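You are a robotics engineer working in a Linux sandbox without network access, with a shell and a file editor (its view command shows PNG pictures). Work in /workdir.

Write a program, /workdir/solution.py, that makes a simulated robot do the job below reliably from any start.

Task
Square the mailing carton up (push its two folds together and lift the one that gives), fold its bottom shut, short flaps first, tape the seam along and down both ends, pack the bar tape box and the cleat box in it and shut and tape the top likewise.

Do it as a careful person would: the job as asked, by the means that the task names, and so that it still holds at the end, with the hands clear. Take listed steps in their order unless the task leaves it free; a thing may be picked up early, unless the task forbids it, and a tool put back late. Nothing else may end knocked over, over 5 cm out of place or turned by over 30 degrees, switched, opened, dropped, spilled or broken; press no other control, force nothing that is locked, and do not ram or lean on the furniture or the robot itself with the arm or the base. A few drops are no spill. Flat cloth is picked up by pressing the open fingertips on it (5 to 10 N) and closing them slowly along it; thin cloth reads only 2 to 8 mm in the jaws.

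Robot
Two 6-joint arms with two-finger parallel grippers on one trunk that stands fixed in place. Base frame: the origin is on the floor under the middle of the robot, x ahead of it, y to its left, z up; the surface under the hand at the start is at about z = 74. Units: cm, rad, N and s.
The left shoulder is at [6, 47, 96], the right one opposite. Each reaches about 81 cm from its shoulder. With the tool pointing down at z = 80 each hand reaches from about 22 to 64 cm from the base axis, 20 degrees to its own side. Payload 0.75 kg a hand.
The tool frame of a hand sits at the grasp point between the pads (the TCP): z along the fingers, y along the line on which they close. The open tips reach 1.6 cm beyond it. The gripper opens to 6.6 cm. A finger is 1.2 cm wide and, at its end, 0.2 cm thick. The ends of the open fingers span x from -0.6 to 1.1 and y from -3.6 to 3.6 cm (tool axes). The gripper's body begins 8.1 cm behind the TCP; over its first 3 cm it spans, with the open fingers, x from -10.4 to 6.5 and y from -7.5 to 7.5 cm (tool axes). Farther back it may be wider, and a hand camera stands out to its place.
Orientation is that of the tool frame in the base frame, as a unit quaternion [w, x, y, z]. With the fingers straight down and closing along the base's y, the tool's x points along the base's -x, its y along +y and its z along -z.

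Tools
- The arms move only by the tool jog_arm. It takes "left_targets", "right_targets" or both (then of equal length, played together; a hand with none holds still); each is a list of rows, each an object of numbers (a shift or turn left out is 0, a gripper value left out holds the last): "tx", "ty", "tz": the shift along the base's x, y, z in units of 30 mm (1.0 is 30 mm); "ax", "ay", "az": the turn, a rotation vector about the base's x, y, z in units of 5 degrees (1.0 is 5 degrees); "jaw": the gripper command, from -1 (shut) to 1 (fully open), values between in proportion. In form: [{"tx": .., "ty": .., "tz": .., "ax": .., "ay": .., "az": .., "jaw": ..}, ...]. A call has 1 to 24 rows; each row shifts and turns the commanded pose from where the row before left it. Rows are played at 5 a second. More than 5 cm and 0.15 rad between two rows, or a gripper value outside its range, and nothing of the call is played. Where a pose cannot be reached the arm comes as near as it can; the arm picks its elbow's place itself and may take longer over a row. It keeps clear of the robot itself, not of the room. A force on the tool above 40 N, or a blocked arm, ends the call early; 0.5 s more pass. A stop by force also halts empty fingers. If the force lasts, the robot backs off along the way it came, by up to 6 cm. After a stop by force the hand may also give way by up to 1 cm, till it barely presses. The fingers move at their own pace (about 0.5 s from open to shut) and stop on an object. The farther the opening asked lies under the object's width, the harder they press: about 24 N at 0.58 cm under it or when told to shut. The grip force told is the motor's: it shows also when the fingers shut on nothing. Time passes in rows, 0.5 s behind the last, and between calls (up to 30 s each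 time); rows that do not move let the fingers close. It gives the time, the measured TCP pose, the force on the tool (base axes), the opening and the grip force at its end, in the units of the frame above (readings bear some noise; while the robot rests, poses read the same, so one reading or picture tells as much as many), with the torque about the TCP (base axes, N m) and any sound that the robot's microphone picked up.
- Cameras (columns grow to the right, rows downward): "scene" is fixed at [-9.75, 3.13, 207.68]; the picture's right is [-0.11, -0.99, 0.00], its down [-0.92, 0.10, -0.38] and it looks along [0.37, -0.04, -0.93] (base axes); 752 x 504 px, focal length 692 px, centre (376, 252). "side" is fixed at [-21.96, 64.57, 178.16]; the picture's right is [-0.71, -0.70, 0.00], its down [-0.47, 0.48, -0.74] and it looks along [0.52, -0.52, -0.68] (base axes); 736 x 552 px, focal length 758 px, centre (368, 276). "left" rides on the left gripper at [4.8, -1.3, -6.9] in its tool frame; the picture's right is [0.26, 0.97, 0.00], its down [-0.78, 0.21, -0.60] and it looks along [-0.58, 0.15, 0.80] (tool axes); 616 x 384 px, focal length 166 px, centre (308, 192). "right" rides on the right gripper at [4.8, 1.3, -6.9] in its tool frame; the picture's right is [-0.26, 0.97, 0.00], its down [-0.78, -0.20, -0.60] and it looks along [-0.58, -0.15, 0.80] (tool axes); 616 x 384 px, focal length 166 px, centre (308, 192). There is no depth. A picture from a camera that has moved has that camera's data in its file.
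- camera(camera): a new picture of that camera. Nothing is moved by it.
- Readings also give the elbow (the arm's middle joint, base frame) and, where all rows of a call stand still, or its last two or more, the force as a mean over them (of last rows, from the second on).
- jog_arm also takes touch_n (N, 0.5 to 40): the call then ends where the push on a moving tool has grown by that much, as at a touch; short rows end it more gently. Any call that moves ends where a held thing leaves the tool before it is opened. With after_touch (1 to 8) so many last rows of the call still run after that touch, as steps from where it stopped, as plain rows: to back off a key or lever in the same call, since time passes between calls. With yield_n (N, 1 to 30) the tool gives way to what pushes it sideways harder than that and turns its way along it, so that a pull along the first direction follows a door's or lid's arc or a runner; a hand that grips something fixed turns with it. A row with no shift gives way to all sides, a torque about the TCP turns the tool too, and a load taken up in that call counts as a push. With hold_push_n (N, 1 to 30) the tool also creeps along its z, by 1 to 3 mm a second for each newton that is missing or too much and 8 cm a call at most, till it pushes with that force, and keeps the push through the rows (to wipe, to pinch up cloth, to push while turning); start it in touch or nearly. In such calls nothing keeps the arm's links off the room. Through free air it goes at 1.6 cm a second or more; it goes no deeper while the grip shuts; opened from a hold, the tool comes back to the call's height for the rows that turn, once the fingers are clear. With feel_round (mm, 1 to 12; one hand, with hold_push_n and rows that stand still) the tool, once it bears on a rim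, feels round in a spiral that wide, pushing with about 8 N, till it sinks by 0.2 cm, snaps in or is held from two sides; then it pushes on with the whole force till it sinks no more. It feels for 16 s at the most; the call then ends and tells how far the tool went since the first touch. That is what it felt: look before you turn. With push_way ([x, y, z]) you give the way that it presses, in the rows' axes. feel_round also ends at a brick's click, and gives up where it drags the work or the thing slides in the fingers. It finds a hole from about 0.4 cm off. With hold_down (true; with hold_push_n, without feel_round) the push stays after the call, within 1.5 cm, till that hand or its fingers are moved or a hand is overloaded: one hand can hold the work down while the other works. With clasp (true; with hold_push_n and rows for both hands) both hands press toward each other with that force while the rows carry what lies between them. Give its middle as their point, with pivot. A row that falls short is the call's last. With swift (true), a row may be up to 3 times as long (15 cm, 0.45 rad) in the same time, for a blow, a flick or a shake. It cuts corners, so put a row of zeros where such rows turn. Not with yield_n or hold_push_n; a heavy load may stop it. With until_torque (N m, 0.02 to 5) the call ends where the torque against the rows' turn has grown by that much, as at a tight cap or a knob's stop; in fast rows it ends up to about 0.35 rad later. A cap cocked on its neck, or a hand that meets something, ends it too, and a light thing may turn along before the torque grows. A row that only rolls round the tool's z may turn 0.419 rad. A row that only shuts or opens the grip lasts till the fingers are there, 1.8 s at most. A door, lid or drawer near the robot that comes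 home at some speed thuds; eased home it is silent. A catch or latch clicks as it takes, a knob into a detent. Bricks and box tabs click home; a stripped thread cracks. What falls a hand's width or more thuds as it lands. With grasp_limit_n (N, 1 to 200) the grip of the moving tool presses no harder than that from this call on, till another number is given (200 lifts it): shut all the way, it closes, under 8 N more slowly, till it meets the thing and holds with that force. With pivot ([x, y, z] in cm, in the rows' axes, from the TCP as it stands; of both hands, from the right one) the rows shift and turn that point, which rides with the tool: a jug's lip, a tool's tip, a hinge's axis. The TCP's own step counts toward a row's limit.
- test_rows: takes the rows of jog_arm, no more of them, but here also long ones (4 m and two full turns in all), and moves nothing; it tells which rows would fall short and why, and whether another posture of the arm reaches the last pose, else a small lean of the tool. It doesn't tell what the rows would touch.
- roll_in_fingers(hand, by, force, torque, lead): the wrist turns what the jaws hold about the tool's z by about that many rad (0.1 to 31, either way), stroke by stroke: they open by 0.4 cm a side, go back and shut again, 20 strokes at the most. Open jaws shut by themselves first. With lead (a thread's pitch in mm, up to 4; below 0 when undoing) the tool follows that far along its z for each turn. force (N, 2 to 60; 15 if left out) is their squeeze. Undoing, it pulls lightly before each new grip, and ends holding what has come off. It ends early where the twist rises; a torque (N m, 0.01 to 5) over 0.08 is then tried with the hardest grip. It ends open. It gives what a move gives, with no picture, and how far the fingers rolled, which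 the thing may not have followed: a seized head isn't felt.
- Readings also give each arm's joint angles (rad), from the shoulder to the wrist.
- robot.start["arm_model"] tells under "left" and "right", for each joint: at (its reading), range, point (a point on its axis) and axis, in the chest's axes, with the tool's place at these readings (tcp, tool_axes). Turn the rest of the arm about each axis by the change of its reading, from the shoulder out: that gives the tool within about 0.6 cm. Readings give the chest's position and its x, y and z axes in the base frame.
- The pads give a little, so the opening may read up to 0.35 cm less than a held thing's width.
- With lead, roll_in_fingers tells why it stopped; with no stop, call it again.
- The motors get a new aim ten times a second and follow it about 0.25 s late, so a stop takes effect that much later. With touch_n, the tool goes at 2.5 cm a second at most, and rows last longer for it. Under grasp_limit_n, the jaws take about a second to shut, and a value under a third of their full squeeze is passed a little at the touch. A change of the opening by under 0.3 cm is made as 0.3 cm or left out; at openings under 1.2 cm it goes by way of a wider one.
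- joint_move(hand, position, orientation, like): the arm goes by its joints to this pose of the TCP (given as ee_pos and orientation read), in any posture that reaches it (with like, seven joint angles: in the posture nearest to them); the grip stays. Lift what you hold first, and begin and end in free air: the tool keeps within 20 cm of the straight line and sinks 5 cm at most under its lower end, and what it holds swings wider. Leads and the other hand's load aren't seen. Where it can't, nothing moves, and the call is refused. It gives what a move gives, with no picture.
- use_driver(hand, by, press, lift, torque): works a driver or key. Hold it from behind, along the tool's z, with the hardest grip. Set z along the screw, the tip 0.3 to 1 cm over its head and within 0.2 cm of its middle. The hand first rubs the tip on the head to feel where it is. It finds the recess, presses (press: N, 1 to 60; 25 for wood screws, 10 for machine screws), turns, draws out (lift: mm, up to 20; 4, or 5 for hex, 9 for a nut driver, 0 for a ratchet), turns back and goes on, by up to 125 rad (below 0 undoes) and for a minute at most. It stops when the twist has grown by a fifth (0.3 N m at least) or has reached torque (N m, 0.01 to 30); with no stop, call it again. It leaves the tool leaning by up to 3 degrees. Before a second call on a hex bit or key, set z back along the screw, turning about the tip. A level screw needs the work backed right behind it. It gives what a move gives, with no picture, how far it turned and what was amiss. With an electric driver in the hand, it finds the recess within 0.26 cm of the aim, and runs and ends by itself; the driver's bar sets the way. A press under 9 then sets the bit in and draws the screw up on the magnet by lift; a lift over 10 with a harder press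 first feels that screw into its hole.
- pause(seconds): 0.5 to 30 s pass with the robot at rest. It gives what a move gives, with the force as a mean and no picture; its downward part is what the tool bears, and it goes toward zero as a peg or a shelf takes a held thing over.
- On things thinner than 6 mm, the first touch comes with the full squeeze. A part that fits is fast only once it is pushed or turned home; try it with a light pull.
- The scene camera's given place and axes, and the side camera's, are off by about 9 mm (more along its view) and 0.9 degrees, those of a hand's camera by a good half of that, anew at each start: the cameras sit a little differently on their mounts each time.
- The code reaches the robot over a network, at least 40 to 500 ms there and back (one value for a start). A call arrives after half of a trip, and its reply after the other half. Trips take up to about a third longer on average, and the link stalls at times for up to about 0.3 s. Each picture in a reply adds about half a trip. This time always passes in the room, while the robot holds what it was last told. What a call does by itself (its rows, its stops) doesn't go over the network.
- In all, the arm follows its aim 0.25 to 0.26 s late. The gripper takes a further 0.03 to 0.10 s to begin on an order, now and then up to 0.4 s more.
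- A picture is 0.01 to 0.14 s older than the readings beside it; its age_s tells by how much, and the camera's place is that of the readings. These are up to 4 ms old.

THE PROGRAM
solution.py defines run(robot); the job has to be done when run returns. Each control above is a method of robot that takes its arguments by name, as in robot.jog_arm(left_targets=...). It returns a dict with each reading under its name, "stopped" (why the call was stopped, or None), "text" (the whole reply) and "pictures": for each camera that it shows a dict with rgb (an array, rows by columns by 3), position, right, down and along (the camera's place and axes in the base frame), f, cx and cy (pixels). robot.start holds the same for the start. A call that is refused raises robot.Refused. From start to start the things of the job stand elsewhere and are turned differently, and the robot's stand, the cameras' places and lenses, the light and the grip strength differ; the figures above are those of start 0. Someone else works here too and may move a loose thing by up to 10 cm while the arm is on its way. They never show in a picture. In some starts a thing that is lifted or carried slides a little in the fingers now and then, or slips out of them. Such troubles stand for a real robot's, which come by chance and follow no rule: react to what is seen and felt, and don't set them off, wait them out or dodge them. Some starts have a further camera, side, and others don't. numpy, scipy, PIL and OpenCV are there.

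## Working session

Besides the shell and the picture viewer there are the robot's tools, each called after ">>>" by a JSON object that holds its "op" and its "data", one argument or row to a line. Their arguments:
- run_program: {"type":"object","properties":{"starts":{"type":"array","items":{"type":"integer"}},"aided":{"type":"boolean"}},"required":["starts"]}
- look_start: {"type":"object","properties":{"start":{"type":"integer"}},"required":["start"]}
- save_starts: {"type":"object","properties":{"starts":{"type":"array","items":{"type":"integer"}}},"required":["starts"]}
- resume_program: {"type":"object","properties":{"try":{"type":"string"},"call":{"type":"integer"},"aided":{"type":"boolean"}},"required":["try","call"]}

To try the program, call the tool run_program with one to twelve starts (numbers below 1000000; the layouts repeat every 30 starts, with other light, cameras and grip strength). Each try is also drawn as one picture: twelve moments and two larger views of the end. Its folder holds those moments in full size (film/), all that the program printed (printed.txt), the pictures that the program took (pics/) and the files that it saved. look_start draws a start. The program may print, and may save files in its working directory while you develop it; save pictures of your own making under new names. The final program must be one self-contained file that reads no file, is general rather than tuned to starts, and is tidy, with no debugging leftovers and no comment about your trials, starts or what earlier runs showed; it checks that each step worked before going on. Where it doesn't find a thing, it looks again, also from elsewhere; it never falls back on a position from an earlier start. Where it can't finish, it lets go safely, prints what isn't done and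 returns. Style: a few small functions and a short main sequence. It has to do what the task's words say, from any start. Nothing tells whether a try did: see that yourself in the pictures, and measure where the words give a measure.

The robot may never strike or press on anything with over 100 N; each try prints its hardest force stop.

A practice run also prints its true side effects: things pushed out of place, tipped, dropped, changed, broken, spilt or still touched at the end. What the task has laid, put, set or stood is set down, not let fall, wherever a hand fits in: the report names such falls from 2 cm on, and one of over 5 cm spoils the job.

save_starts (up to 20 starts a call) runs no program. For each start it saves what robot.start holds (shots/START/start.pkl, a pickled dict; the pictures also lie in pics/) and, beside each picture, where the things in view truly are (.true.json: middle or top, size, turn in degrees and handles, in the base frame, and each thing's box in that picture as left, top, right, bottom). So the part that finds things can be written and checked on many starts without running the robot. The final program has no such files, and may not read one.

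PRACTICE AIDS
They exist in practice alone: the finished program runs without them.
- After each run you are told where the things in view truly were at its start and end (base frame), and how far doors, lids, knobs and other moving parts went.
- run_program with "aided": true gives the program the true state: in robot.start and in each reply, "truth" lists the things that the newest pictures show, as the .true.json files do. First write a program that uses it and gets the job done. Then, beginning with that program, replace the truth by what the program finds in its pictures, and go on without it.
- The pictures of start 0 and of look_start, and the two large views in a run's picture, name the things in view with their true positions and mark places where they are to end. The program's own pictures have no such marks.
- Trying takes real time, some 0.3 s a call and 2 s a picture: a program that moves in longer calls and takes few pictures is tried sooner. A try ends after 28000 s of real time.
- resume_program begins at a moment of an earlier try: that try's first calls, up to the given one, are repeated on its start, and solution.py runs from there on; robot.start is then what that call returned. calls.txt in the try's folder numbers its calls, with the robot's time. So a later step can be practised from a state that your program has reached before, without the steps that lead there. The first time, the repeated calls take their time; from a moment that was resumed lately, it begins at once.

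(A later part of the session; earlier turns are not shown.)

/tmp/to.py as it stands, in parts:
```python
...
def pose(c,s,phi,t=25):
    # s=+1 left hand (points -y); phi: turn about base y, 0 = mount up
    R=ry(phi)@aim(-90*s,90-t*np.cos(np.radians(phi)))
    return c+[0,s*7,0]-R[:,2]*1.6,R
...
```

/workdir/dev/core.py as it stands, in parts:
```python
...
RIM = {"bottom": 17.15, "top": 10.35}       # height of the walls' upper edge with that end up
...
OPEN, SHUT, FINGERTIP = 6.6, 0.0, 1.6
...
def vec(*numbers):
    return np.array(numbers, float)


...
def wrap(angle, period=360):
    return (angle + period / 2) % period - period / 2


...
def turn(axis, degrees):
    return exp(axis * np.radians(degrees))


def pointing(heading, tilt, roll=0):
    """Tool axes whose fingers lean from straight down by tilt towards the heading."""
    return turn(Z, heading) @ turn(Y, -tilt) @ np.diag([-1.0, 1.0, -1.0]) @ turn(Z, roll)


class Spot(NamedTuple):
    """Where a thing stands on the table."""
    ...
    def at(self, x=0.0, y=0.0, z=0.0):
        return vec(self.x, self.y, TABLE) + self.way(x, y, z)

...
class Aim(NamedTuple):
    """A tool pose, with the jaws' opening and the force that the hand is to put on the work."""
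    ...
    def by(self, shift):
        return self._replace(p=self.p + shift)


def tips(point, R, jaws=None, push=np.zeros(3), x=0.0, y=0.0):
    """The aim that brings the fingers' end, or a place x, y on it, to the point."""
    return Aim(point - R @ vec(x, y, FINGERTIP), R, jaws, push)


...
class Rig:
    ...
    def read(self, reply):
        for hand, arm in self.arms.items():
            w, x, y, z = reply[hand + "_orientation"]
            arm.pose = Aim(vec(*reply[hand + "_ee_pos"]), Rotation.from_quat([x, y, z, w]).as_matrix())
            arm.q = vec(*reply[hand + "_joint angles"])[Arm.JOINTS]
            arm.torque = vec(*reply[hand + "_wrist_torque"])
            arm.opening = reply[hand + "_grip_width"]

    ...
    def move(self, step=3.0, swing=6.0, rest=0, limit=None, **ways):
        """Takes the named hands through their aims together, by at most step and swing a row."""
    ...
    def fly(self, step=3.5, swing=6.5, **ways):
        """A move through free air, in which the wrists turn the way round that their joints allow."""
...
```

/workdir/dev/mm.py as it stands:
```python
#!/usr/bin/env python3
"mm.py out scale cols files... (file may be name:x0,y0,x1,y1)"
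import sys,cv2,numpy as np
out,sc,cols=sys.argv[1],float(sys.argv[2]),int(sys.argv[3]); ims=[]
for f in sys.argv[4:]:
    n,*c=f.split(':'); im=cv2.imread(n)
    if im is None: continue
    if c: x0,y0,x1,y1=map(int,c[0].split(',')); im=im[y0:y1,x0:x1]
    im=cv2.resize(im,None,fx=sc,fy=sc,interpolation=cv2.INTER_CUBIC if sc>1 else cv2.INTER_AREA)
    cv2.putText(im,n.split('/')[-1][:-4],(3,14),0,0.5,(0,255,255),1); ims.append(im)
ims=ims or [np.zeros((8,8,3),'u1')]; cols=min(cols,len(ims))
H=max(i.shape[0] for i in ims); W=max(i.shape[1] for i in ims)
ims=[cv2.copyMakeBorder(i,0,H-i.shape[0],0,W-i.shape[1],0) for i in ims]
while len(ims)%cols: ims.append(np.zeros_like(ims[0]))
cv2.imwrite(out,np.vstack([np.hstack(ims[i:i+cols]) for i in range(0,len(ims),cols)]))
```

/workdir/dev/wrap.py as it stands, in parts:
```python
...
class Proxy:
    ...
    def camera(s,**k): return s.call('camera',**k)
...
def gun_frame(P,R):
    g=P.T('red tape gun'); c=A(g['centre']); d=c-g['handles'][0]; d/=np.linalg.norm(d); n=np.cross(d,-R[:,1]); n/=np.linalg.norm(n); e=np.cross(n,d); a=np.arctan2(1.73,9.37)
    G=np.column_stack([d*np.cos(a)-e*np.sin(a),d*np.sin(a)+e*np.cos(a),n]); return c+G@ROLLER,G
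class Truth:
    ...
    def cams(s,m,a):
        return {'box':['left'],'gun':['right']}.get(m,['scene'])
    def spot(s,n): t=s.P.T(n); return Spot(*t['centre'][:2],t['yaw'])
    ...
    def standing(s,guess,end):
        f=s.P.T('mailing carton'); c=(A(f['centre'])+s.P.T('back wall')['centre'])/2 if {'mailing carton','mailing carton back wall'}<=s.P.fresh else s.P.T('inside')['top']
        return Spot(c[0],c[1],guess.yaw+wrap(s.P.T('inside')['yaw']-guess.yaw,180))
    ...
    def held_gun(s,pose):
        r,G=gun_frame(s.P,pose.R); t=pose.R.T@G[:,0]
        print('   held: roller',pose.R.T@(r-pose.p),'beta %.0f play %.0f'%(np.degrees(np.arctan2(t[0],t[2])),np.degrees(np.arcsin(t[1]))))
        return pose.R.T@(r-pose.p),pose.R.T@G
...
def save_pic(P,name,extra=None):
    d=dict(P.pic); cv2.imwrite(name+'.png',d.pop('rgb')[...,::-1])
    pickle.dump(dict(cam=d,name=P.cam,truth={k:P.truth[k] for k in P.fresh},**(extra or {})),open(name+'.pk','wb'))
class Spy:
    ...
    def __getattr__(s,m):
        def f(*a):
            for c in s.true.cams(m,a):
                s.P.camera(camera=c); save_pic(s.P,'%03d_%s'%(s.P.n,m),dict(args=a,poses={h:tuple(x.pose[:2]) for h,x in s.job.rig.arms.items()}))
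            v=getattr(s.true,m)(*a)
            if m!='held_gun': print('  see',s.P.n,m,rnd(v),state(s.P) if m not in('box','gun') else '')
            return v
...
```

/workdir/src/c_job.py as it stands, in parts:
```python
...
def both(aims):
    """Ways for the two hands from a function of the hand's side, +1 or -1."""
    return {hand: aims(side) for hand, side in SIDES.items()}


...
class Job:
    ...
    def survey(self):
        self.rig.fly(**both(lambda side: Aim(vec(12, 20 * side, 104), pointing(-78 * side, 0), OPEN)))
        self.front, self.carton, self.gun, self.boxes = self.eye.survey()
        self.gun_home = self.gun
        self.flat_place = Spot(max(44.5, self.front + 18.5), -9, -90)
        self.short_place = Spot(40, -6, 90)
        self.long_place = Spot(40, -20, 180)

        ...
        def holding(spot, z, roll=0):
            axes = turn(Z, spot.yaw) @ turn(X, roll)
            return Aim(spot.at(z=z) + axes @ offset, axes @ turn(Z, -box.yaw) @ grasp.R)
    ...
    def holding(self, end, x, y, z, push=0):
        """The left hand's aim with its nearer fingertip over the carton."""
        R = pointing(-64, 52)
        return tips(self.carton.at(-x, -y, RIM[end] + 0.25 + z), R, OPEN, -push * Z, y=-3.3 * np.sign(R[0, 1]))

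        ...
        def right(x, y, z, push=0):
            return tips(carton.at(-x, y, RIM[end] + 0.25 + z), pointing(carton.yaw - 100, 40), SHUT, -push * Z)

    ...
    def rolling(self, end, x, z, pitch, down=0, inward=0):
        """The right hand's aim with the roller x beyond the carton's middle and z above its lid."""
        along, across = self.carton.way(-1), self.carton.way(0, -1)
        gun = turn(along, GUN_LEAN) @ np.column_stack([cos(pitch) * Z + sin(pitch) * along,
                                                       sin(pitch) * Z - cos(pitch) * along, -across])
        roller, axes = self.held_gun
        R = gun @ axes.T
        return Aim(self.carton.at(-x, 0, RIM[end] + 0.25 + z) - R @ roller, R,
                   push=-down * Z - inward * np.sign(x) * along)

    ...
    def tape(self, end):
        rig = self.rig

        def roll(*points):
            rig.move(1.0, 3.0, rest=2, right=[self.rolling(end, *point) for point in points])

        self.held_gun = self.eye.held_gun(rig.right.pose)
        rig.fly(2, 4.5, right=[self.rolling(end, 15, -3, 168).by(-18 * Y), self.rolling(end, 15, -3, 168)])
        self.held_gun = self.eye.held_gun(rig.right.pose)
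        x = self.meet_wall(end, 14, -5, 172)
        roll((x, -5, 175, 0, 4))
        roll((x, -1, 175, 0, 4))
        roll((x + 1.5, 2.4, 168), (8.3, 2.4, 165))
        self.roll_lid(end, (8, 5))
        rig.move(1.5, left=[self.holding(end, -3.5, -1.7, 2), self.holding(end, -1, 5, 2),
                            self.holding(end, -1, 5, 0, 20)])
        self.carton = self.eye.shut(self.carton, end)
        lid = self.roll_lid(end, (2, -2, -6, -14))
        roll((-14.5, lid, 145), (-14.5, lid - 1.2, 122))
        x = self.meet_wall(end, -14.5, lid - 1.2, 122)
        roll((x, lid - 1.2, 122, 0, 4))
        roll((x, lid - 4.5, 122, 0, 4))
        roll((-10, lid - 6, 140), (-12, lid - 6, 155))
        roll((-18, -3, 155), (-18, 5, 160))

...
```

```bash
cd /workdir && d=$(dev/last); grep pack_box $d/moves.txt | cut -c1-110 | awk 'NR>3' | head -30;  dev/log | grep -v swing | cut -c1-230;  python3 dev/mm.py m.png 1.0 3 $d/i_near.png $d/i_far.png $(ls $d/*_shut.png | tail -1)
```

```text
#264 pack_box:704 L [44.3 -4.2 79.7] d[ 0.  -0.   0.3] F[-2.  5.  6.] T[ 0.31 -0.13  0.06] w4.7
#265 pack_box:704 L [44.4 -4.3 79.7] d[ 0.1 -0.1  0.6] F[-1.  2.  8.] T[ 0.26 -0.13  0.12] w4.7
#266 pack_box:705 L [44.4 -4.3 79.7] d[ 0.2 -0.1  0.6] F[-2.  3.  8.] T[ 0.35 -0.25  0.17] w6.6
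#267 pack_box:706 L [44.  -1.4 96.4] d[-0.1 -0.6 -0.2] F[-8. 16. -3.] T[-0.07 -0.07  0.01] w6.6
#268 pack_box:707 L [ 29.9  39.3 104.2] d[-0.1 -0.7  1.2] F[ 4. -2.  3.] T[ 0.04 -0.1   0.12] w6.6
#277 pack_box:701 L [40.4 -3.4 97.7] d[ 0.1 -0.1 -0.8] F[-10.  12.  -4.] T[-0.1   0.   -0.06] w5.08
#279 pack_box:702 L [43.3  0.2 81.6] d[-0.1  0.6  0.1] F[-6. 11.  0.] T[-0.02 -0.05  0.02] w5.08
#280 pack_box:704 L [43.3 -0.1 81.4] d[-0.1  0.3  0.4] F[-1.  3.  2.] T[ 0.12  0.05 -0.01] w5.08
#281 pack_box:704 L [43.3 -0.1 81.1] d[ 0. -0.  0.] F[ 1. -1.  2.] T[0.06 0.02 0.08] w5.08
#282 pack_box:704 L [43.3  0.1 80.4] d[-0.   0.2 -0.4] F[-3.  5.  1.] T[-0.08  0.03 -0.09] w5.08
#283 pack_box:704 L [43.2  0.1 80.4] d[-0.1  0.2 -0.1] F[-5.  6.  4.] T[0.18 0.05 0.07] w5.08
#284 pack_box:704 L [43.2  0.  80.3] d[-0.1  0.1  0.1] F[-4.  7.  6.] T[0.29 0.04 0.09] w5.1
#285 pack_box:704 L [43.2 -0.  80.3] d[-0.1  0.1  0.4] F[-4.  4.  7.] T[0.37 0.18 0.08] w5.08
#286 pack_box:704 L [43.2 -0.1 80.1] d[-0.1  0.   0.5] F[-6.  9.  8.] T[ 0.35  0.15 -0.01] w5.1
#287 pack_box:705 L [43.2 -0.2 79.5] d[-0.1 -0.1 -0.1] F[-0. -1.  3.] T[ 0.12 -0.07  0.  ] w6.6
#288 pack_box:706 L [43.7 -1.2 98.4] d[ 0.4 -0.3 -0.2] F[-8. 14. -3.] T[-0.06 -0.1   0.05] w6.6
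#289 pack_box:707 L [ 30.3  39.6 104.2] d[ 0.3 -0.4  1.2] F[ 4. -2.  2.] T[ 0.04 -0.1   0.09] w6.6
== pack 243 t 492.3 real 0
 see 252 standing (40.2, -0.6, 88.0) box [33.0, -0.3, 79.2] yaw 88 tilt 90 wall 92.6 b:90,90,90,90 t:1,0,0,0
 see 254 box (35.4, 27.0, -89.0)
 see 256 box (35.4, 27.0, -89.0)
 see 269 standing (40.3, -0.8, 88.0) box [33.1, -0.5, 79.2] yaw 88 tilt 90 wall 92.6 b:90,90,90,90 t:1,0,0,-1
 see 271 box (52.6, 27.1, -89.0)
 see 273 box (52.6, 27.1, -89.0)
 see 290 standing (40.3, -0.8, 88.0) box [33.2, -0.5, 79.2] yaw 88 tilt 90 wall 92.6 b:90,90,90,90 t:1,-1,0,-1
== short2 290 t 591.5 real 116
 see 298 standing (40.8, -0.4, 87.0) box [33.6, 0.0, 79.2] yaw 87 tilt 90 wall 92.6 b:90,90,90,90 t:88,89,-1,-1
== long2 298 t 613.2 real 143
 see 313 standing (40.6, -19.5, 177.0) box [40.0, -26.6, 79.2] yaw 177 tilt 90 wall 92.5 b:90,90,90,90 t:87,89,-1,-1
#315 fold_long_flaps:576 L [ 45.9 -13.3  87.1] d[2.2 0.8 1.2] F[ 6. -4. 11.] T[-0.18  0.37  0.08] w6.56 R [ 41.4 -23.4  86.4] d[ 0.6 -0.1  0.3] F[ 6.  3. 11.] T[0.14 0.   0.01] w0.0 box [39.8, -26.4, 79.2] yaw 177 tilt 90 wall 92.
#317 fold_long_flaps:577 R [ 41.2 -23.5  86.2] d[0.2 0.5 0.3] F[ 0.  6. 18.] T[ 0.2  -0.2  -0.14] w0.0 box [39.8, -26.4, 79.2] yaw 177 tilt 90 wall 92.5 b:90,90,90,90 t:90,90,90,64
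#319 fold_long_flaps:578 L [ 39.9 -18.6  85.6] d[ 0.5 -0.2 -0. ] F[-8. 15. 25.] T[-0.14 -0.79  0.06] w6.6 box [39.7, -26.6, 79.2] yaw 177 tilt 90 wall 92.5 b:90,90,90,90 t:90,90,90,90
#321 fold_long_flaps:580 R [ 39.9 -32.4  97.6] d[ 0.1  0.1 -0.2] F[ 1.  0. -5.] T[ 0.04 -0.1  -0.02] w0.0 box [39.7, -26.6, 79.2] yaw 177 tilt 90 wall 92.5 b:90,90,90,90 t:90,90,90,90
 see 324 shut (40.4, -19.5, 177.0) box [39.7, -26.6, 79.2] yaw 177 tilt 90 wall 92.5 b:90,90,90,90 t:90,90,90,90
== gun2 324 t 662.2 real 214
 see 327 gun (54.1, -53.6, 13.0)
 see 329 gun (54.1, -53.6, 13.0)
== tape2 334 t 687.6 real 257
 held: roller [ 8.81  3.91 18.81] beta 25 play 2
 held: roller [ 8.52  3.65 18.95] beta 25 play 1
#340 meet_wall:624 R [ 54.7 -21.6 100.8] d[ 0.  -0.   0.1] F[-12.  -4.  -7.] T[0.03 0.02 0.05] w2.16 roller [14.1  0.1 -4.9] u 172 lean 3 beta 25 play 0 (40.4, -19.5, 177.0)
#342 meet_wall:627 R [ 52.9 -21.4 100.2] d[ 0.2 -0.  -0.4] F[14.  5. -3.] T[-0.11  0.18  0.12] w2.16 roller [12.  -0.1 -5.5] u 172 lean 3 beta 25 play 1 (40.4, -19.5, 177.0)
#344 meet_wall:627 R [ 52.3 -21.6 100.3] d[ 0.3 -0.2 -0.3] F[14.  4. -4.] T[-0.12  0.05  0.08] w2.16 roller [11.7 -0.1 -5.4] u 172 lean 3 beta 25 play 0 (40.4, -19.5, 177.0)
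#346 meet_wall:627 R [ 52.  -21.7 100.5] d[ 0.7 -0.4 -0.1] F[15.  4. -3.] T[ 0.01 -0.31 -0.06] w2.16 roller [11.6 -0.3 -5.1] u 171 lean 3 beta 25 play 0 (40.4, -19.5, 177.0)
#348 meet_wall:627 R [ 51.5 -22.  100.7] d[ 0.9 -0.7  0.1] F[16.  3. -3.] T[-0.18 -0.52  0.02] w2.16 roller [11.7 -0.7 -5. ] u 170 lean 3 beta 25 play -1 (40.4, -19.5, 177.0)
#350 tape:651 R [ 52.  -21.4 101.1] d[ 0.3 -0.   0.5] F[-6. -3. -6.] T[-0.31 -0.94 -0.18] w2.18 roller [11.6 -0.1 -4.6] u 171 lean 3 beta 25 play -2 (40.4, -19.5, 177.0)
#352 tape:652 R [ 52.1 -21.4 104.8] d[ 0.4 -0.   0.2] F[ 2. -2. -8.] T[ 0.07 -0.81 -0.05] w2.18 roller [11.4 -0.2 -0.9] u 172 lean 2 beta 26 play -2 (40.4, -19.5, 177.0)
#354 tape:653 R [ 46.8 -21.1 107.8] d[ 0.3  0.  -0.1] F[12.  4. -1.] T[-0.03  0.32  0.14] w2.16 roller [9.1 0.  2.2] u 164 lean 3 beta 25 play -1 (40.4, -19.5, 177.0)
#356 roll_lid:636 R [ 45.6 -21.2 106.6] d[ 0.2 -0.2 -0.1] F[5. 2. 8.] T[-0.08  0.23 -0.01] w2.16 roller [ 8.7 -0.8  1.1] u 161 lean 1 beta 26 play -1 (40.4, -19.5, 177.0)
#358 roll_lid:636 R [ 42.9 -21.4 106.5] d[ 0.5 -0.5 -0.1] F[7. 2. 8.] T[-0.12 -0.31  0.12] w2.16 roller [ 6.2 -1.   1.1] u 161 lean 1 beta 25 play -0 (40.4, -19.5, 177.0)
#360 tape:655 L [ 42.4 -11.8  85.4] d[ 0.4  0.  -0.2] F[-7. 10. 28.] T[-0.35  0.87 -0.14] w6.6 box [39.7, -26.6, 79.2] yaw 177 tilt 90 wall 92.5 b:90,90,90,90 t:90,90,90,90
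 see 362 shut (40.4, -19.5, 177.0) box [39.7, -26.6, 79.2] yaw 177 tilt 90 wall 92.5 b:90,90,90,90 t:90,90,90,90
#363 roll_lid:636 R [ 39.8 -21.1 106.5] d[ 0.4 -0.4 -0.1] F[8. 2. 5.] T[-0.06 -0.27  0.15] w2.16 roller [ 3.  -1.1  1.1] u 161 lean 1 beta 25 play -0 (40.4, -19.5, 177.0)
#365 roll_lid:636 R [ 35.8 -21.  106.5] d[ 0.4 -0.4  0. ] F[6. 3. 6.] T[-0.06 -0.15  0.16] w2.16 roller [-0.9 -1.1  1.1] u 161 lean 1 beta 25 play -1 (40.4, -19.5, 177.0)
#367 roll_lid:636 R [ 31.7 -20.7 106.5] d[ 0.3 -0.4 -0. ] F[5. 2. 5.] T[-0.06 -0.15  0.14] w2.16 roller [-5.2 -1.1  1.1] u 161 lean 1 beta 25 play 0 (40.4, -19.5, 177.0)
#369 roll_lid:636 R [ 23.4 -20.3 105.7] d[ 0.  -0.4 -0.8] F[ 5.  5. -1.] T[0.16 0.15 0.11] w2.16 roller [-14.   -1.6   0.2] u 163 lean -0 beta 25 play 0 (40.4, -19.5, 177.0)
#371 tape:659 R [ 10.3 -18.8  97.9] d[ 0.4 -0.   0.8] F[ 2. -0. -1.] T[-0.14  0.55  0.1 ] w2.16 roller [-13.9  -0.1  -0.2] u 120 lean 1 beta 25 play 1 (40.4, -19.5, 177.0)
#373 meet_wall:624 R [ 10.3 -18.8  97.9] d[ 0.3 -0.   0.8] F[ 2.  1. -1.] T[-0.11  0.55  0.06] w2.16 roller [-13.9  -0.1  -0.2] u 120 lean 1 beta 25 play 1 (40.4, -19.5, 177.0)
#375 meet_wall:627 R [ 12.2 -18.9  98. ] d[0.3 0.  0.9] F[-4.  5. -7.] T[ 0.05  0.4  -0.22] w2.16 roller [-12.1  -0.1  -0.3] u 121 lean 1 beta 25 play 1 (40.4, -19.5, 177.0)
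#377 meet_wall:627 R [ 12.8 -18.9  98. ] d[0.1 0.  1. ] F[-6.  5. -6.] T[ 0.    0.46 -0.29] w2.16 roller [-11.5  -0.1  -0.2] u 121 lean 1 beta 26 play 1 (40.4, -19.5, 177.0)
#379 meet_wall:627 R [ 13.2 -18.9  98. ] d[-0.2  0.1  0.9] F[-8.  5. -6.] T[ 0.11  0.77 -0.22] w2.16 roller [-11.5   0.1  -0.8] u 123 lean 1 beta 26 play 3 (40.4, -19.5, 177.0)
#381 meet_wall:627 R [ 13.8 -18.8  98. ] d[-0.3  0.2  1. ] F[-9.  4. -5.] T[ 0.09  0.96 -0.28] w2.2 roller [-11.6   0.3  -1.5] u 125 lean 2 beta 26 play 5 (40.4, -19.5, 177.0)
#383 tape:661 R [ 14.1 -19.   98. ] d[0.1 0.1 0.9] F[-10.   4.  -5.] T[ 0.21  1.13 -0.1 ] w2.26 roller [-11.6   0.6  -1.8] u 127 lean 3 beta 24 play 7 (40.4, -19.5, 177.0)
#385 tape:662 R [ 14.2 -19.   94.5] d[0.1 0.  0.8] F[-8.  1.  1.] T[-0.04  1.3  -0.13] w2.24 roller [-11.6   0.2  -5.4] u 127 lean 2 beta 25 play 7 (40.4, -19.5, 177.0)
#387 tape:663 R [ 22.4 -19.8  99.5] d[-0.1 -0.   0.8] F[-5. -4. -5.] T[ 0.11  0.28 -0.04] w2.24 roller [-13.7  -0.4  -5.8] u 159 lean 1 beta 26 play 6 (40.4, -19.5, 177.0)
#389 tape:664 R [ 18.6 -19.6 110.7] d[ 0.2 -0.   0.4] F[ -4.  -4. -10.] T[ 0.11  0.12 -0.09] w2.24 roller [-19.1  -0.6   5.1] u 164 lean 1 beta 26 play 6 (40.4, -19.5, 177.0)
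== back2 390 t 769.8 real 425
 see 398 gun (54.4, -53.7, 13.0)
 see 401 shut (40.5, -19.5, 177.0) box [39.7, -26.6, 79.2] yaw 177 tilt 90 wall 92.5 b:90,90,90,90 t:90,90,90,90
end 410 real 492
```

View /workdir/m.png

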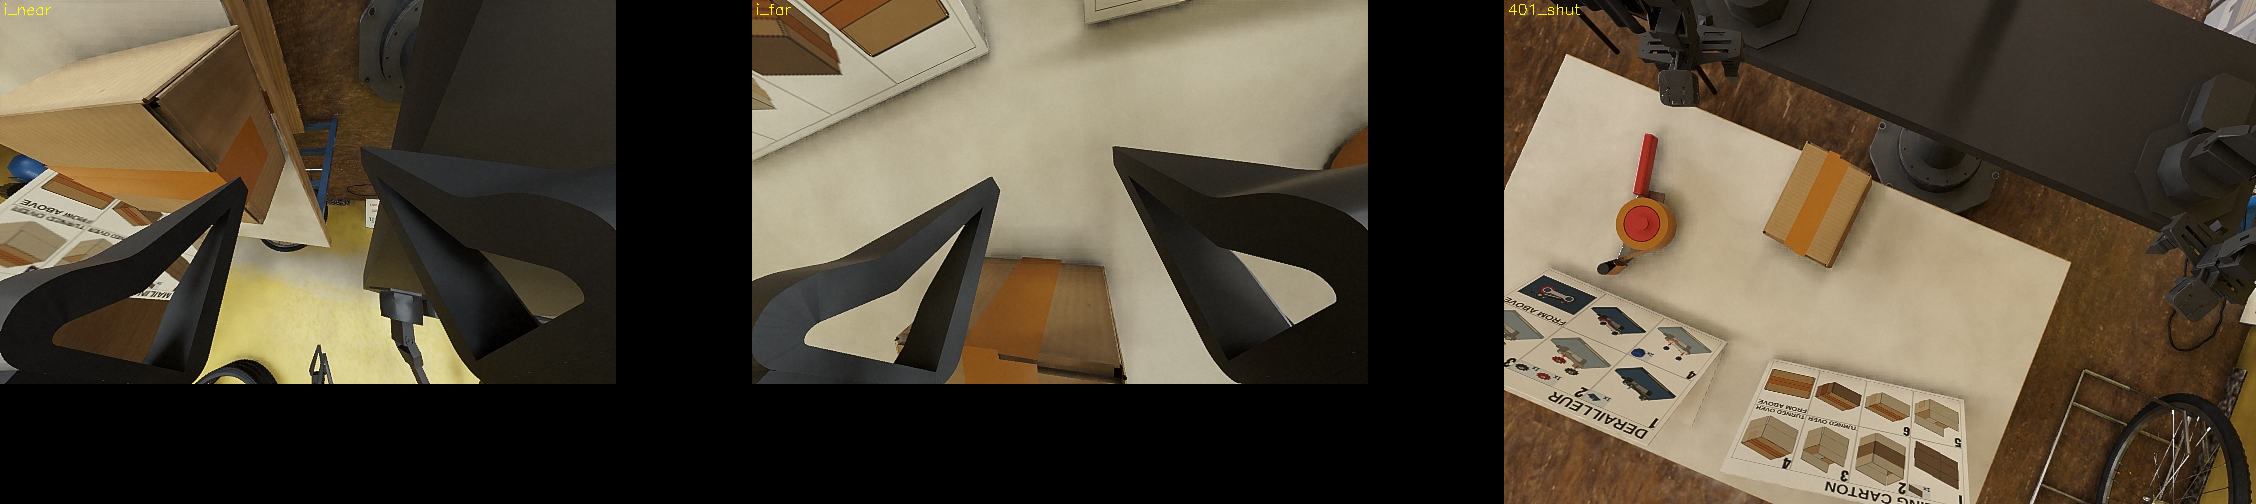

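```bash
cd /workdir
ls shots/0 shots/0/pics; python3 dev/mm.py m.png 0.43 6 $(for i in $(seq 0 29); do ls shots/$i/pics/*scene.png; done)
```

```text
shots/0:
pics
start.pkl

shots/0/pics:
000_left.json
000_left.png
000_left.true.json
000_right.json
000_right.png
000_right.true.json
000_scene.json
000_scene.png
000_scene.true.json
000_side.json
000_side.png
000_side.true.json
```

View /workdir/m.png

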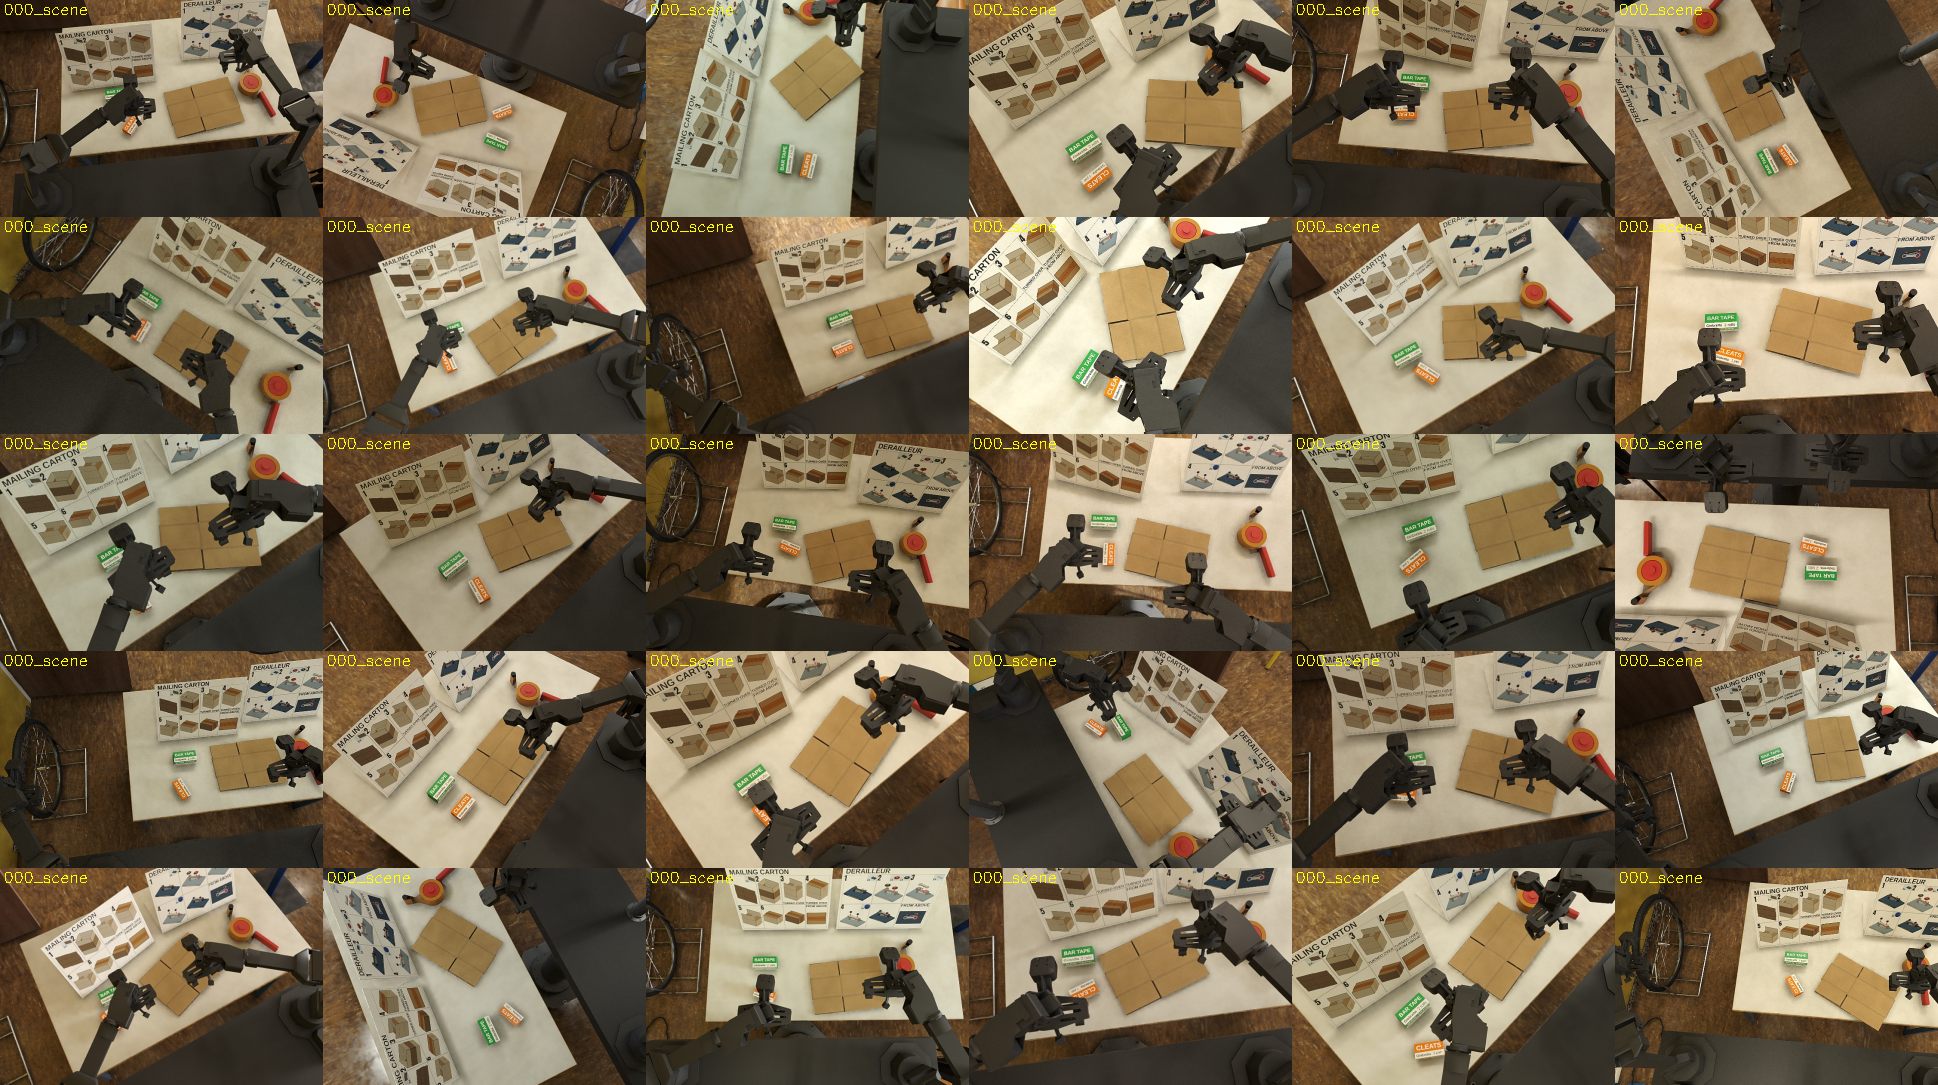

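```bash
cd /workdir && cat > dev/x1.py <<'E'
def exp1(job,P):
    from wrap import save_pic,gun_frame,Truth,rnd
    rig=job.rig; end='bottom'
    rig.move(1.0,left=job.holding(end,-5.5,-1.7,0,push=20))
    def roll(y,*points): rig.move(1.5,3.0,rest=2,right=[job.rolling(end,*p).by(y*Y) for p in points])
    def rep(t):
        P.camera(camera='scene'); save_pic(P,t)
        p,G=gun_frame(P,rig.right.pose.R); c=Truth(P).standing(job.carton,0); C=turn(Z,c.yaw+180); x=C.T@G[:,0]; tt=rig.right.pose.R.T@G[:,0]
        print(t,'roller',np.round(C.T@(p-c.at(z=RIM[end]+.25)),1),'u %.0f lean %.0f play %.0f'%(180-np.degrees(np.arctan2(x[0],-x[2])),np.degrees(np.arcsin(x[1])),np.degrees(np.arcsin(tt[1]))),P.last['right_force'])
    job.held_gun=job.eye.held_gun(rig.right.pose)
    rig.fly(2,4.5,right=[job.rolling(end,12,4,163).by(-18*Y),job.rolling(end,12,4,163)])
    job.held_gun=job.eye.held_gun(rig.right.pose)
    for i,y in enumerate((-4.2,-3.3,-2.6,-2.0,-1.4,-0.8)):
        roll(y,(8,3,163),(8,1.2,163),(8,1.2,163,12),(5.5,1.2,163,12)); rep('p%d'%i)
        roll(y,(5.5,4,163)); roll(-9,(10,4,163)); P.camera(camera='scene'); save_pic(P,'q%d'%i)
E
dev/prep from=067:tape1 to=tape1 "x=exec(open('/workdir/dev/x1.py').read(),globals()); exp1(job,P)"
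```

```text
resume 067_start1 call 151
```

>>> {"op": "resume_program", "data": {
  "try": "067_start1",
  "call": 151,
  "aided": true
}}

```text
start 1: the program ran to its end; ended at 387 s after 36 calls; force stops 0; side effects: mail carton back bottom is still touched; mail carton front bottom is still touched; mail gun is still touched; picture: runs/076_start1/film.png
truly, at the start (base frame, cm): mailing carton middle [45.1, -15.7, 74.2], turned -55.0 degrees; bar tape box middle [57.0, 7.0, 76.5], turned -90.0 degrees; mailing carton inside top [41.4, -18.3, 81.3], turned -55.0 degrees; cleat box middle [42.5, 4.6, 75.5], turned -46.0 degrees; mailing carton back bottom flap middle [46.1, -32.2, 75.1], turned to 0.0 degrees (shut 90.0, open 0.0); mailing carton back wall middle [53.2, -27.2, 75.1], turned to 178.0 degrees (shut 90.0, open 0.0); mailing carton front bottom flap middle [38.0, -20.7, 74.2], turned to 0.0 degrees (shut 90.0, open 0.0); mailing carton left bottom flap middle [36.6, -18.0, 74.8], turned to 0.0 degrees (shut 90.0, open 0.0); mailing carton left wall middle [43.3, -13.3, 74.8], turned to 2.0 degrees (shut 90.0, open 0.0); mailing carton back top flap middle [60.2, -22.2, 75.1], turned to 0.0 degrees (shut 90.0, open 0.0); red tape gun middle [53.7, -53.2, 76.9], turned 15.0 degrees; mailing carton front top flap middle [52.1, -10.8, 74.2], turned to 0.0 degrees (shut 90.0, open 0.0); mailing carton left top flap middle [50.1, -8.5, 74.8], turned to 0.0 degrees (shut 90.0, open 0.0)
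truly, at the end (base frame, cm): mailing carton middle [42.5, -26.6, 86.1], turned -4.0 degrees; bar tape box middle [52.6, 27.1, 76.5], turned -89.0 degrees; mailing carton inside top [43.1, -19.5, 90.6], turned -4.0 degrees; cleat box middle [35.4, 27.0, 75.5], turned -89.0 degrees; mailing carton back bottom flap middle [42.7, -15.8, 91.2], turned to 90.4 degrees (shut 90.0, open 0.0); mailing carton left bottom flap middle [36.1, -18.8, 90.8], turned to 90.5 degrees (shut 90.0, open 0.0); mailing carton front bottom flap middle [42.8, -23.1, 91.2], turned to 89.6 degrees (shut 90.0, open 0.0); mailing carton right bottom flap middle [49.3, -20.1, 90.7], turned to 91.4 degrees (shut 90.0, open 0.0); mailing carton back wall middle [43.0, -12.2, 86.1], turned to 87.4 degrees (shut 90.0, open 0.0); red tape gun middle [53.5, -30.0, 110.5], turned 8.0 degrees; mailing carton left wall middle [32.6, -18.6, 86.1], turned to 92.6 degrees (shut 90.0, open 0.0); mailing carton right wall middle [52.9, -20.2, 86.1], turned to 92.6 degrees (shut 90.0, open 0.0); mailing carton back top flap middle [43.0, -12.3, 77.5], turned to 0.1 degrees (shut 90.0, open 0.0); mailing carton left top flap middle [32.6, -18.6, 77.9], turned to 0.0 degrees (shut 90.0, open 0.0)
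truly, parts that move: mailing carton back bottom flap turns from 90 (shut) to 0 (open) degrees: 0 at the start, 0 to 90.4 on the way, 90.4 at the end; mailing carton back wall turns from 90 (shut) to 0 (open) degrees: 178 at the start, 87.4 to 178 on the way, 87.4 at the end; mailing carton front bottom flap turns from 90 (shut) to 0 (open) degrees: 0 at the start, 0 to 90.4 on the way, 89.6 at the end; mailing carton left bottom flap turns from 90 (shut) to 0 (open) degrees: 0 at the start, 0 to 90.5 on the way, 90.5 at the end; mailing carton left wall turns from 90 (shut) to 0 (open) degrees: 2 at the start, 2 to 92.6 on the way, 92.6 at the end; mailing carton back top flap turns from 90 (shut) to 0 (open) degrees: 0 at the start, -0.1 to 0.1 on the way, 0.1 at the end; mailing carton front top flap turns from 90 (shut) to 0 (open) degrees: 0 at the start, 0 to 1.5 on the way, 1.3 at the end; mailing carton left top flap turns from 90 (shut) to 0 (open) degrees: 0 at the start, 0 to 0 on the way, 0 at the end
```

```bash
cd /workdir && dev/log; r=$(dev/last); b=200,150,380,330; python3 dev/mm.py m.png 1.7 6 $(for i in 0 1 2 3 4 5; do echo $r/q$i.png:$b; done)
```

```text
 held: roller [ 9.26  3.94 18.36] beta 27 play 1
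 held: roller [ 8.9   3.57 18.65] beta 26 play 0
p0 roller [ 6.6 -5.1  1.3] u 162 lean 2 play 1 [7.0, 1.3, 9.5]
p1 roller [ 6.2 -4.1  1.2] u 163 lean 2 play 1 [7.1, 2.0, 9.0]
p2 roller [ 6.3 -3.6  1.2] u 162 lean 1 play 1 [7.7, 1.1, 9.1]
p3 roller [ 6.3 -3.   1.2] u 162 lean 1 play 1 [6.9, 1.7, 9.4]
p4 roller [ 6.2 -2.2  1.2] u 162 lean 2 play 1 [7.8, 1.5, 9.0]
p5 roller [ 6.3 -1.8  1.2] u 162 lean 1 play 1 [6.8, 1.7, 10.7]
end 187 real 149
```

View /workdir/m.png

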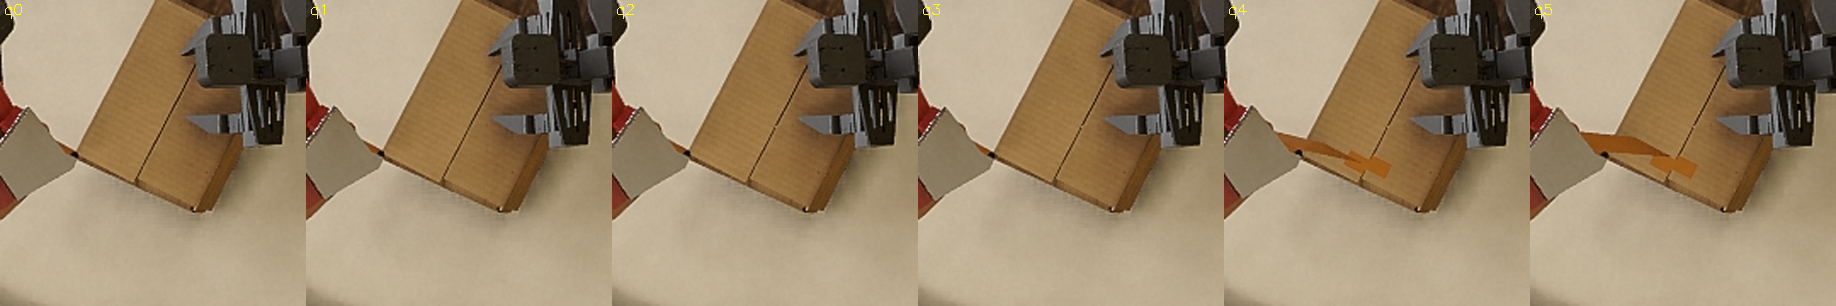

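```bash
cd /workdir
python3 - <<'E'
s=open('src/c_job.py').read()
s=s.replace("return Aim(self.carton.at(-x, 0, RIM[end] + 0.25 + z) - R @ roller, R,","return Aim(self.carton.at(-x, -0.07 * down, RIM[end] + 0.25 + z) - R @ roller, R,")
s=s.replace('''        rig.fly(2, 4.5, right=[self.rolling(end, 15, -3, 168).by(-18 * Y), self.rolling(end, 15, -3, 168)])
        self.held_gun = self.eye.held_gun(rig.right.pose)
''','''        rig.fly(2, 4.5, right=[self.rolling(end, 12, 4, 165).by(-18 * Y), self.rolling(end, 8, 2.5, 165)])
        self.held_gun = self.eye.held_gun(rig.right.pose)
        roll((14, 2.5, 165))
        self.held_gun = self.eye.held_gun(rig.right.pose)
''')
s=s.replace('''        self.front, self.carton, self.gun, self.boxes = self.eye.survey()
''','''        self.front, self.carton, self.gun, self.boxes = self.eye.survey()
        for ahead in (6, -6):
            self.rig.fly(**both(lambda side: tips(vec(44 + ahead * side, 18 * side - 9, 86), pointing(-62 * side, 80), SHUT)))
            self.eye.tips()
''')
s=s.replace("self.long_place = Spot(40, -20, 180)","self.long_place = Spot(max(40, self.front + 10), -20, 180)")
s=s.replace("        self.held_gun = self.eye.held_gun(rig.right.pose)\n        roll((14","        self.held_gun = self.eye.held_gun(rig.right.pose)\n        roll((14")
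open('src/c_job.py','w').write(s)
s=open('dev/wrap.py').read()
s=s.replace("return {'box':['left'],'gun':['right']}.get(m,['scene'])","return [c for c in {'box':['left'],'gun':['right'],'held_gun':['side','left','right','scene'],'tips':['side','scene'],'survey':['side','scene']}.get(m,['scene']) if c in s.P.start['pictures'] or c!='side']\n    def tips(s): return None")
s=s.replace("save_pic(s.P,'%03d_%s'%(s.P.n,m),","save_pic(s.P,'%03d_%s'%(s.P.n,m+('_'+c if m in('held_gun','tips','survey') else '')),")
s=s.replace("if m!='held_gun': print(","if m not in('held_gun','tips'): print(")
open('dev/wrap.py','w').write(s)
E
dev/prep from=068:back1 to=over inspect=bottom "x=job.tape('bottom')"
```

```text
resume 068_start1 call 210
```

>>> {"op": "resume_program", "data": {
  "try": "068_start1",
  "call": 210,
  "aided": true
}}

```text
start 1: the program ran to its end; ended at 453 s after 30 calls; force stops 0; side effects: mail carton left is still touched; mail gun is still touched; picture: runs/077_start1/film.png
truly, at the start (base frame, cm): mailing carton middle [45.1, -15.7, 74.2], turned -55.0 degrees; bar tape box middle [57.0, 7.0, 76.5], turned -90.0 degrees; mailing carton inside top [41.4, -18.3, 81.3], turned -55.0 degrees; cleat box middle [42.5, 4.6, 75.5], turned -46.0 degrees; mailing carton back bottom flap middle [46.1, -32.2, 75.1], turned to 0.0 degrees (shut 90.0, open 0.0); mailing carton back wall middle [53.2, -27.2, 75.1], turned to 178.0 degrees (shut 90.0, open 0.0); mailing carton front bottom flap middle [38.0, -20.7, 74.2], turned to 0.0 degrees (shut 90.0, open 0.0); mailing carton left bottom flap middle [36.6, -18.0, 74.8], turned to 0.0 degrees (shut 90.0, open 0.0); mailing carton left wall middle [43.3, -13.3, 74.8], turned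 to 2.0 degrees (shut 90.0, open 0.0); mailing carton back top flap middle [60.2, -22.2, 75.1], turned to 0.0 degrees (shut 90.0, open 0.0); red tape gun middle [53.7, -53.2, 76.9], turned 15.0 degrees; mailing carton front top flap middle [52.1, -10.8, 74.2], turned to 0.0 degrees (shut 90.0, open 0.0); mailing carton left top flap middle [50.1, -8.5, 74.8], turned to 0.0 degrees (shut 90.0, open 0.0)
truly, at the end (base frame, cm): mailing carton middle [28.6, -24.9, 86.2], turned 3.0 degrees; bar tape box middle [52.6, 27.1, 76.5], turned -89.0 degrees; mailing carton inside top [27.3, -17.7, 90.4], turned 3.0 degrees; cleat box middle [35.4, 27.0, 75.5], turned -89.0 degrees; red tape gun middle [14.9, -16.1, 101.8], turned -25.0 degrees; mailing carton right wall middle [37.9, -17.3, 88.4], turned to 92.5 degrees (shut 90.0, open 0.0); mailing carton right top flap middle [39.7, -17.3, 80.3], turned to 1.2 degrees (shut 90.0, open 0.0); mailing carton right bottom flap middle [33.4, -17.6, 92.1], turned to 90.4 degrees (shut 90.0, open 0.0); mailing carton back wall middle [27.4, -10.6, 85.9], turned to 87.5 degrees (shut 90.0, open 0.0); mailing carton back top flap middle [29.4, -10.6, 77.5], turned to 0.7 degrees (shut 90.0, open 0.0); mailing carton left bottom flap middle [20.5, -17.8, 89.0], turned to 90.0 degrees (shut 90.0, open 0.0); mailing carton back bottom flap middle [26.4, -14.1, 90.8], turned to 90.3 degrees (shut 90.0, open 0.0); mailing carton front bottom flap middle [27.3, -21.3, 91.0], turned to 90.3 degrees (shut 90.0, open 0.0); mailing carton left wall middle [18.1, -18.2, 83.7], turned to 92.5 degrees (shut 90.0, open 0.0); mailing carton left top flap middle [20.0, -18.2, 75.6], turned to -0.1 degrees (shut 90.0, open 0.0); carton leaflet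 middle [79.5, 5.2, 87.3], turned -80.0 degrees
truly, parts that move: mailing carton back bottom flap turns from 90 (shut) to 0 (open) degrees: 0 at the start, 0 to 90.4 on the way, 90.3 at the end; mailing carton back wall turns from 90 (shut) to 0 (open) degrees: 178 at the start, 87.4 to 178 on the way, 87.5 at the end; mailing carton front bottom flap turns from 90 (shut) to 0 (open) degrees: 0 at the start, 0 to 90.4 on the way, 90.3 at the end; mailing carton left bottom flap turns from 90 (shut) to 0 (open) degrees: 0 at the start, 0 to 90.4 on the way, 90 at the end; mailing carton left wall turns from 90 (shut) to 0 (open) degrees: 2 at the start, 2 to 92.6 on the way, 92.5 at the end; mailing carton back top flap turns from 90 (shut) to 0 (open) degrees: 0 at the start, -0.1 to 2.4 on the way, 0.7 at the end; mailing carton front top flap turns from 90 (shut) to 0 (open) degrees: 0 at the start, 0 to 1.5 on the way, 0.8 at the end; mailing carton left top flap turns from 90 (shut) to 0 (open) degrees: 0 at the start, -0.1 to 0 on the way, -0.1 at the end
```

```bash
cd /workdir && d=$(dev/last); dev/log | cut -c1-200;  python3 dev/mm.py m.png 1.0 3 $d/i_near.png $d/i_far.png $(ls $d/*_shut.png | tail -1) $(ls $d/*held_gun_left.png | tail -2) $(ls $d/*held_gun_right.png | tail -1)
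```

```text
 held: roller [ 8.45  5.51 18.33] beta 25 play 6
 held: roller [ 8.58  5.17 18.36] beta 25 play 5
 held: roller [ 8.57  5.18 18.45] beta 25 play 5
 see 235 shut (37.5, -20.8, 163.0) box [42.5, -26.5, 86.1] yaw -4 tilt 90 wall 92.5 b:90,91,90,90 t:0,0,1,-0
STOP stopped in row 22 (right hand): the held thing left the tool; the commanded pose is now the measured one
TROUBLE x stopped in row 22 (right hand): the held thing left the tool; the commanded pose is now the measured one [('<module>', 1), ('tape', 664), ('roll', 648), ('logged', 86), ('move', 251), ('play[ WARN:0@0.009] global loadsave.cpp:275 findDecoder imread_('/workdir/runs/077_start1/i_near.png'): can't open/read file: check file path/integrity
[ WARN:0@0.009] global loadsave.cpp:275 findDecoder imread_('/workdir/runs/077_start1/i_far.png'): can't open/read file: check file path/integrity
```

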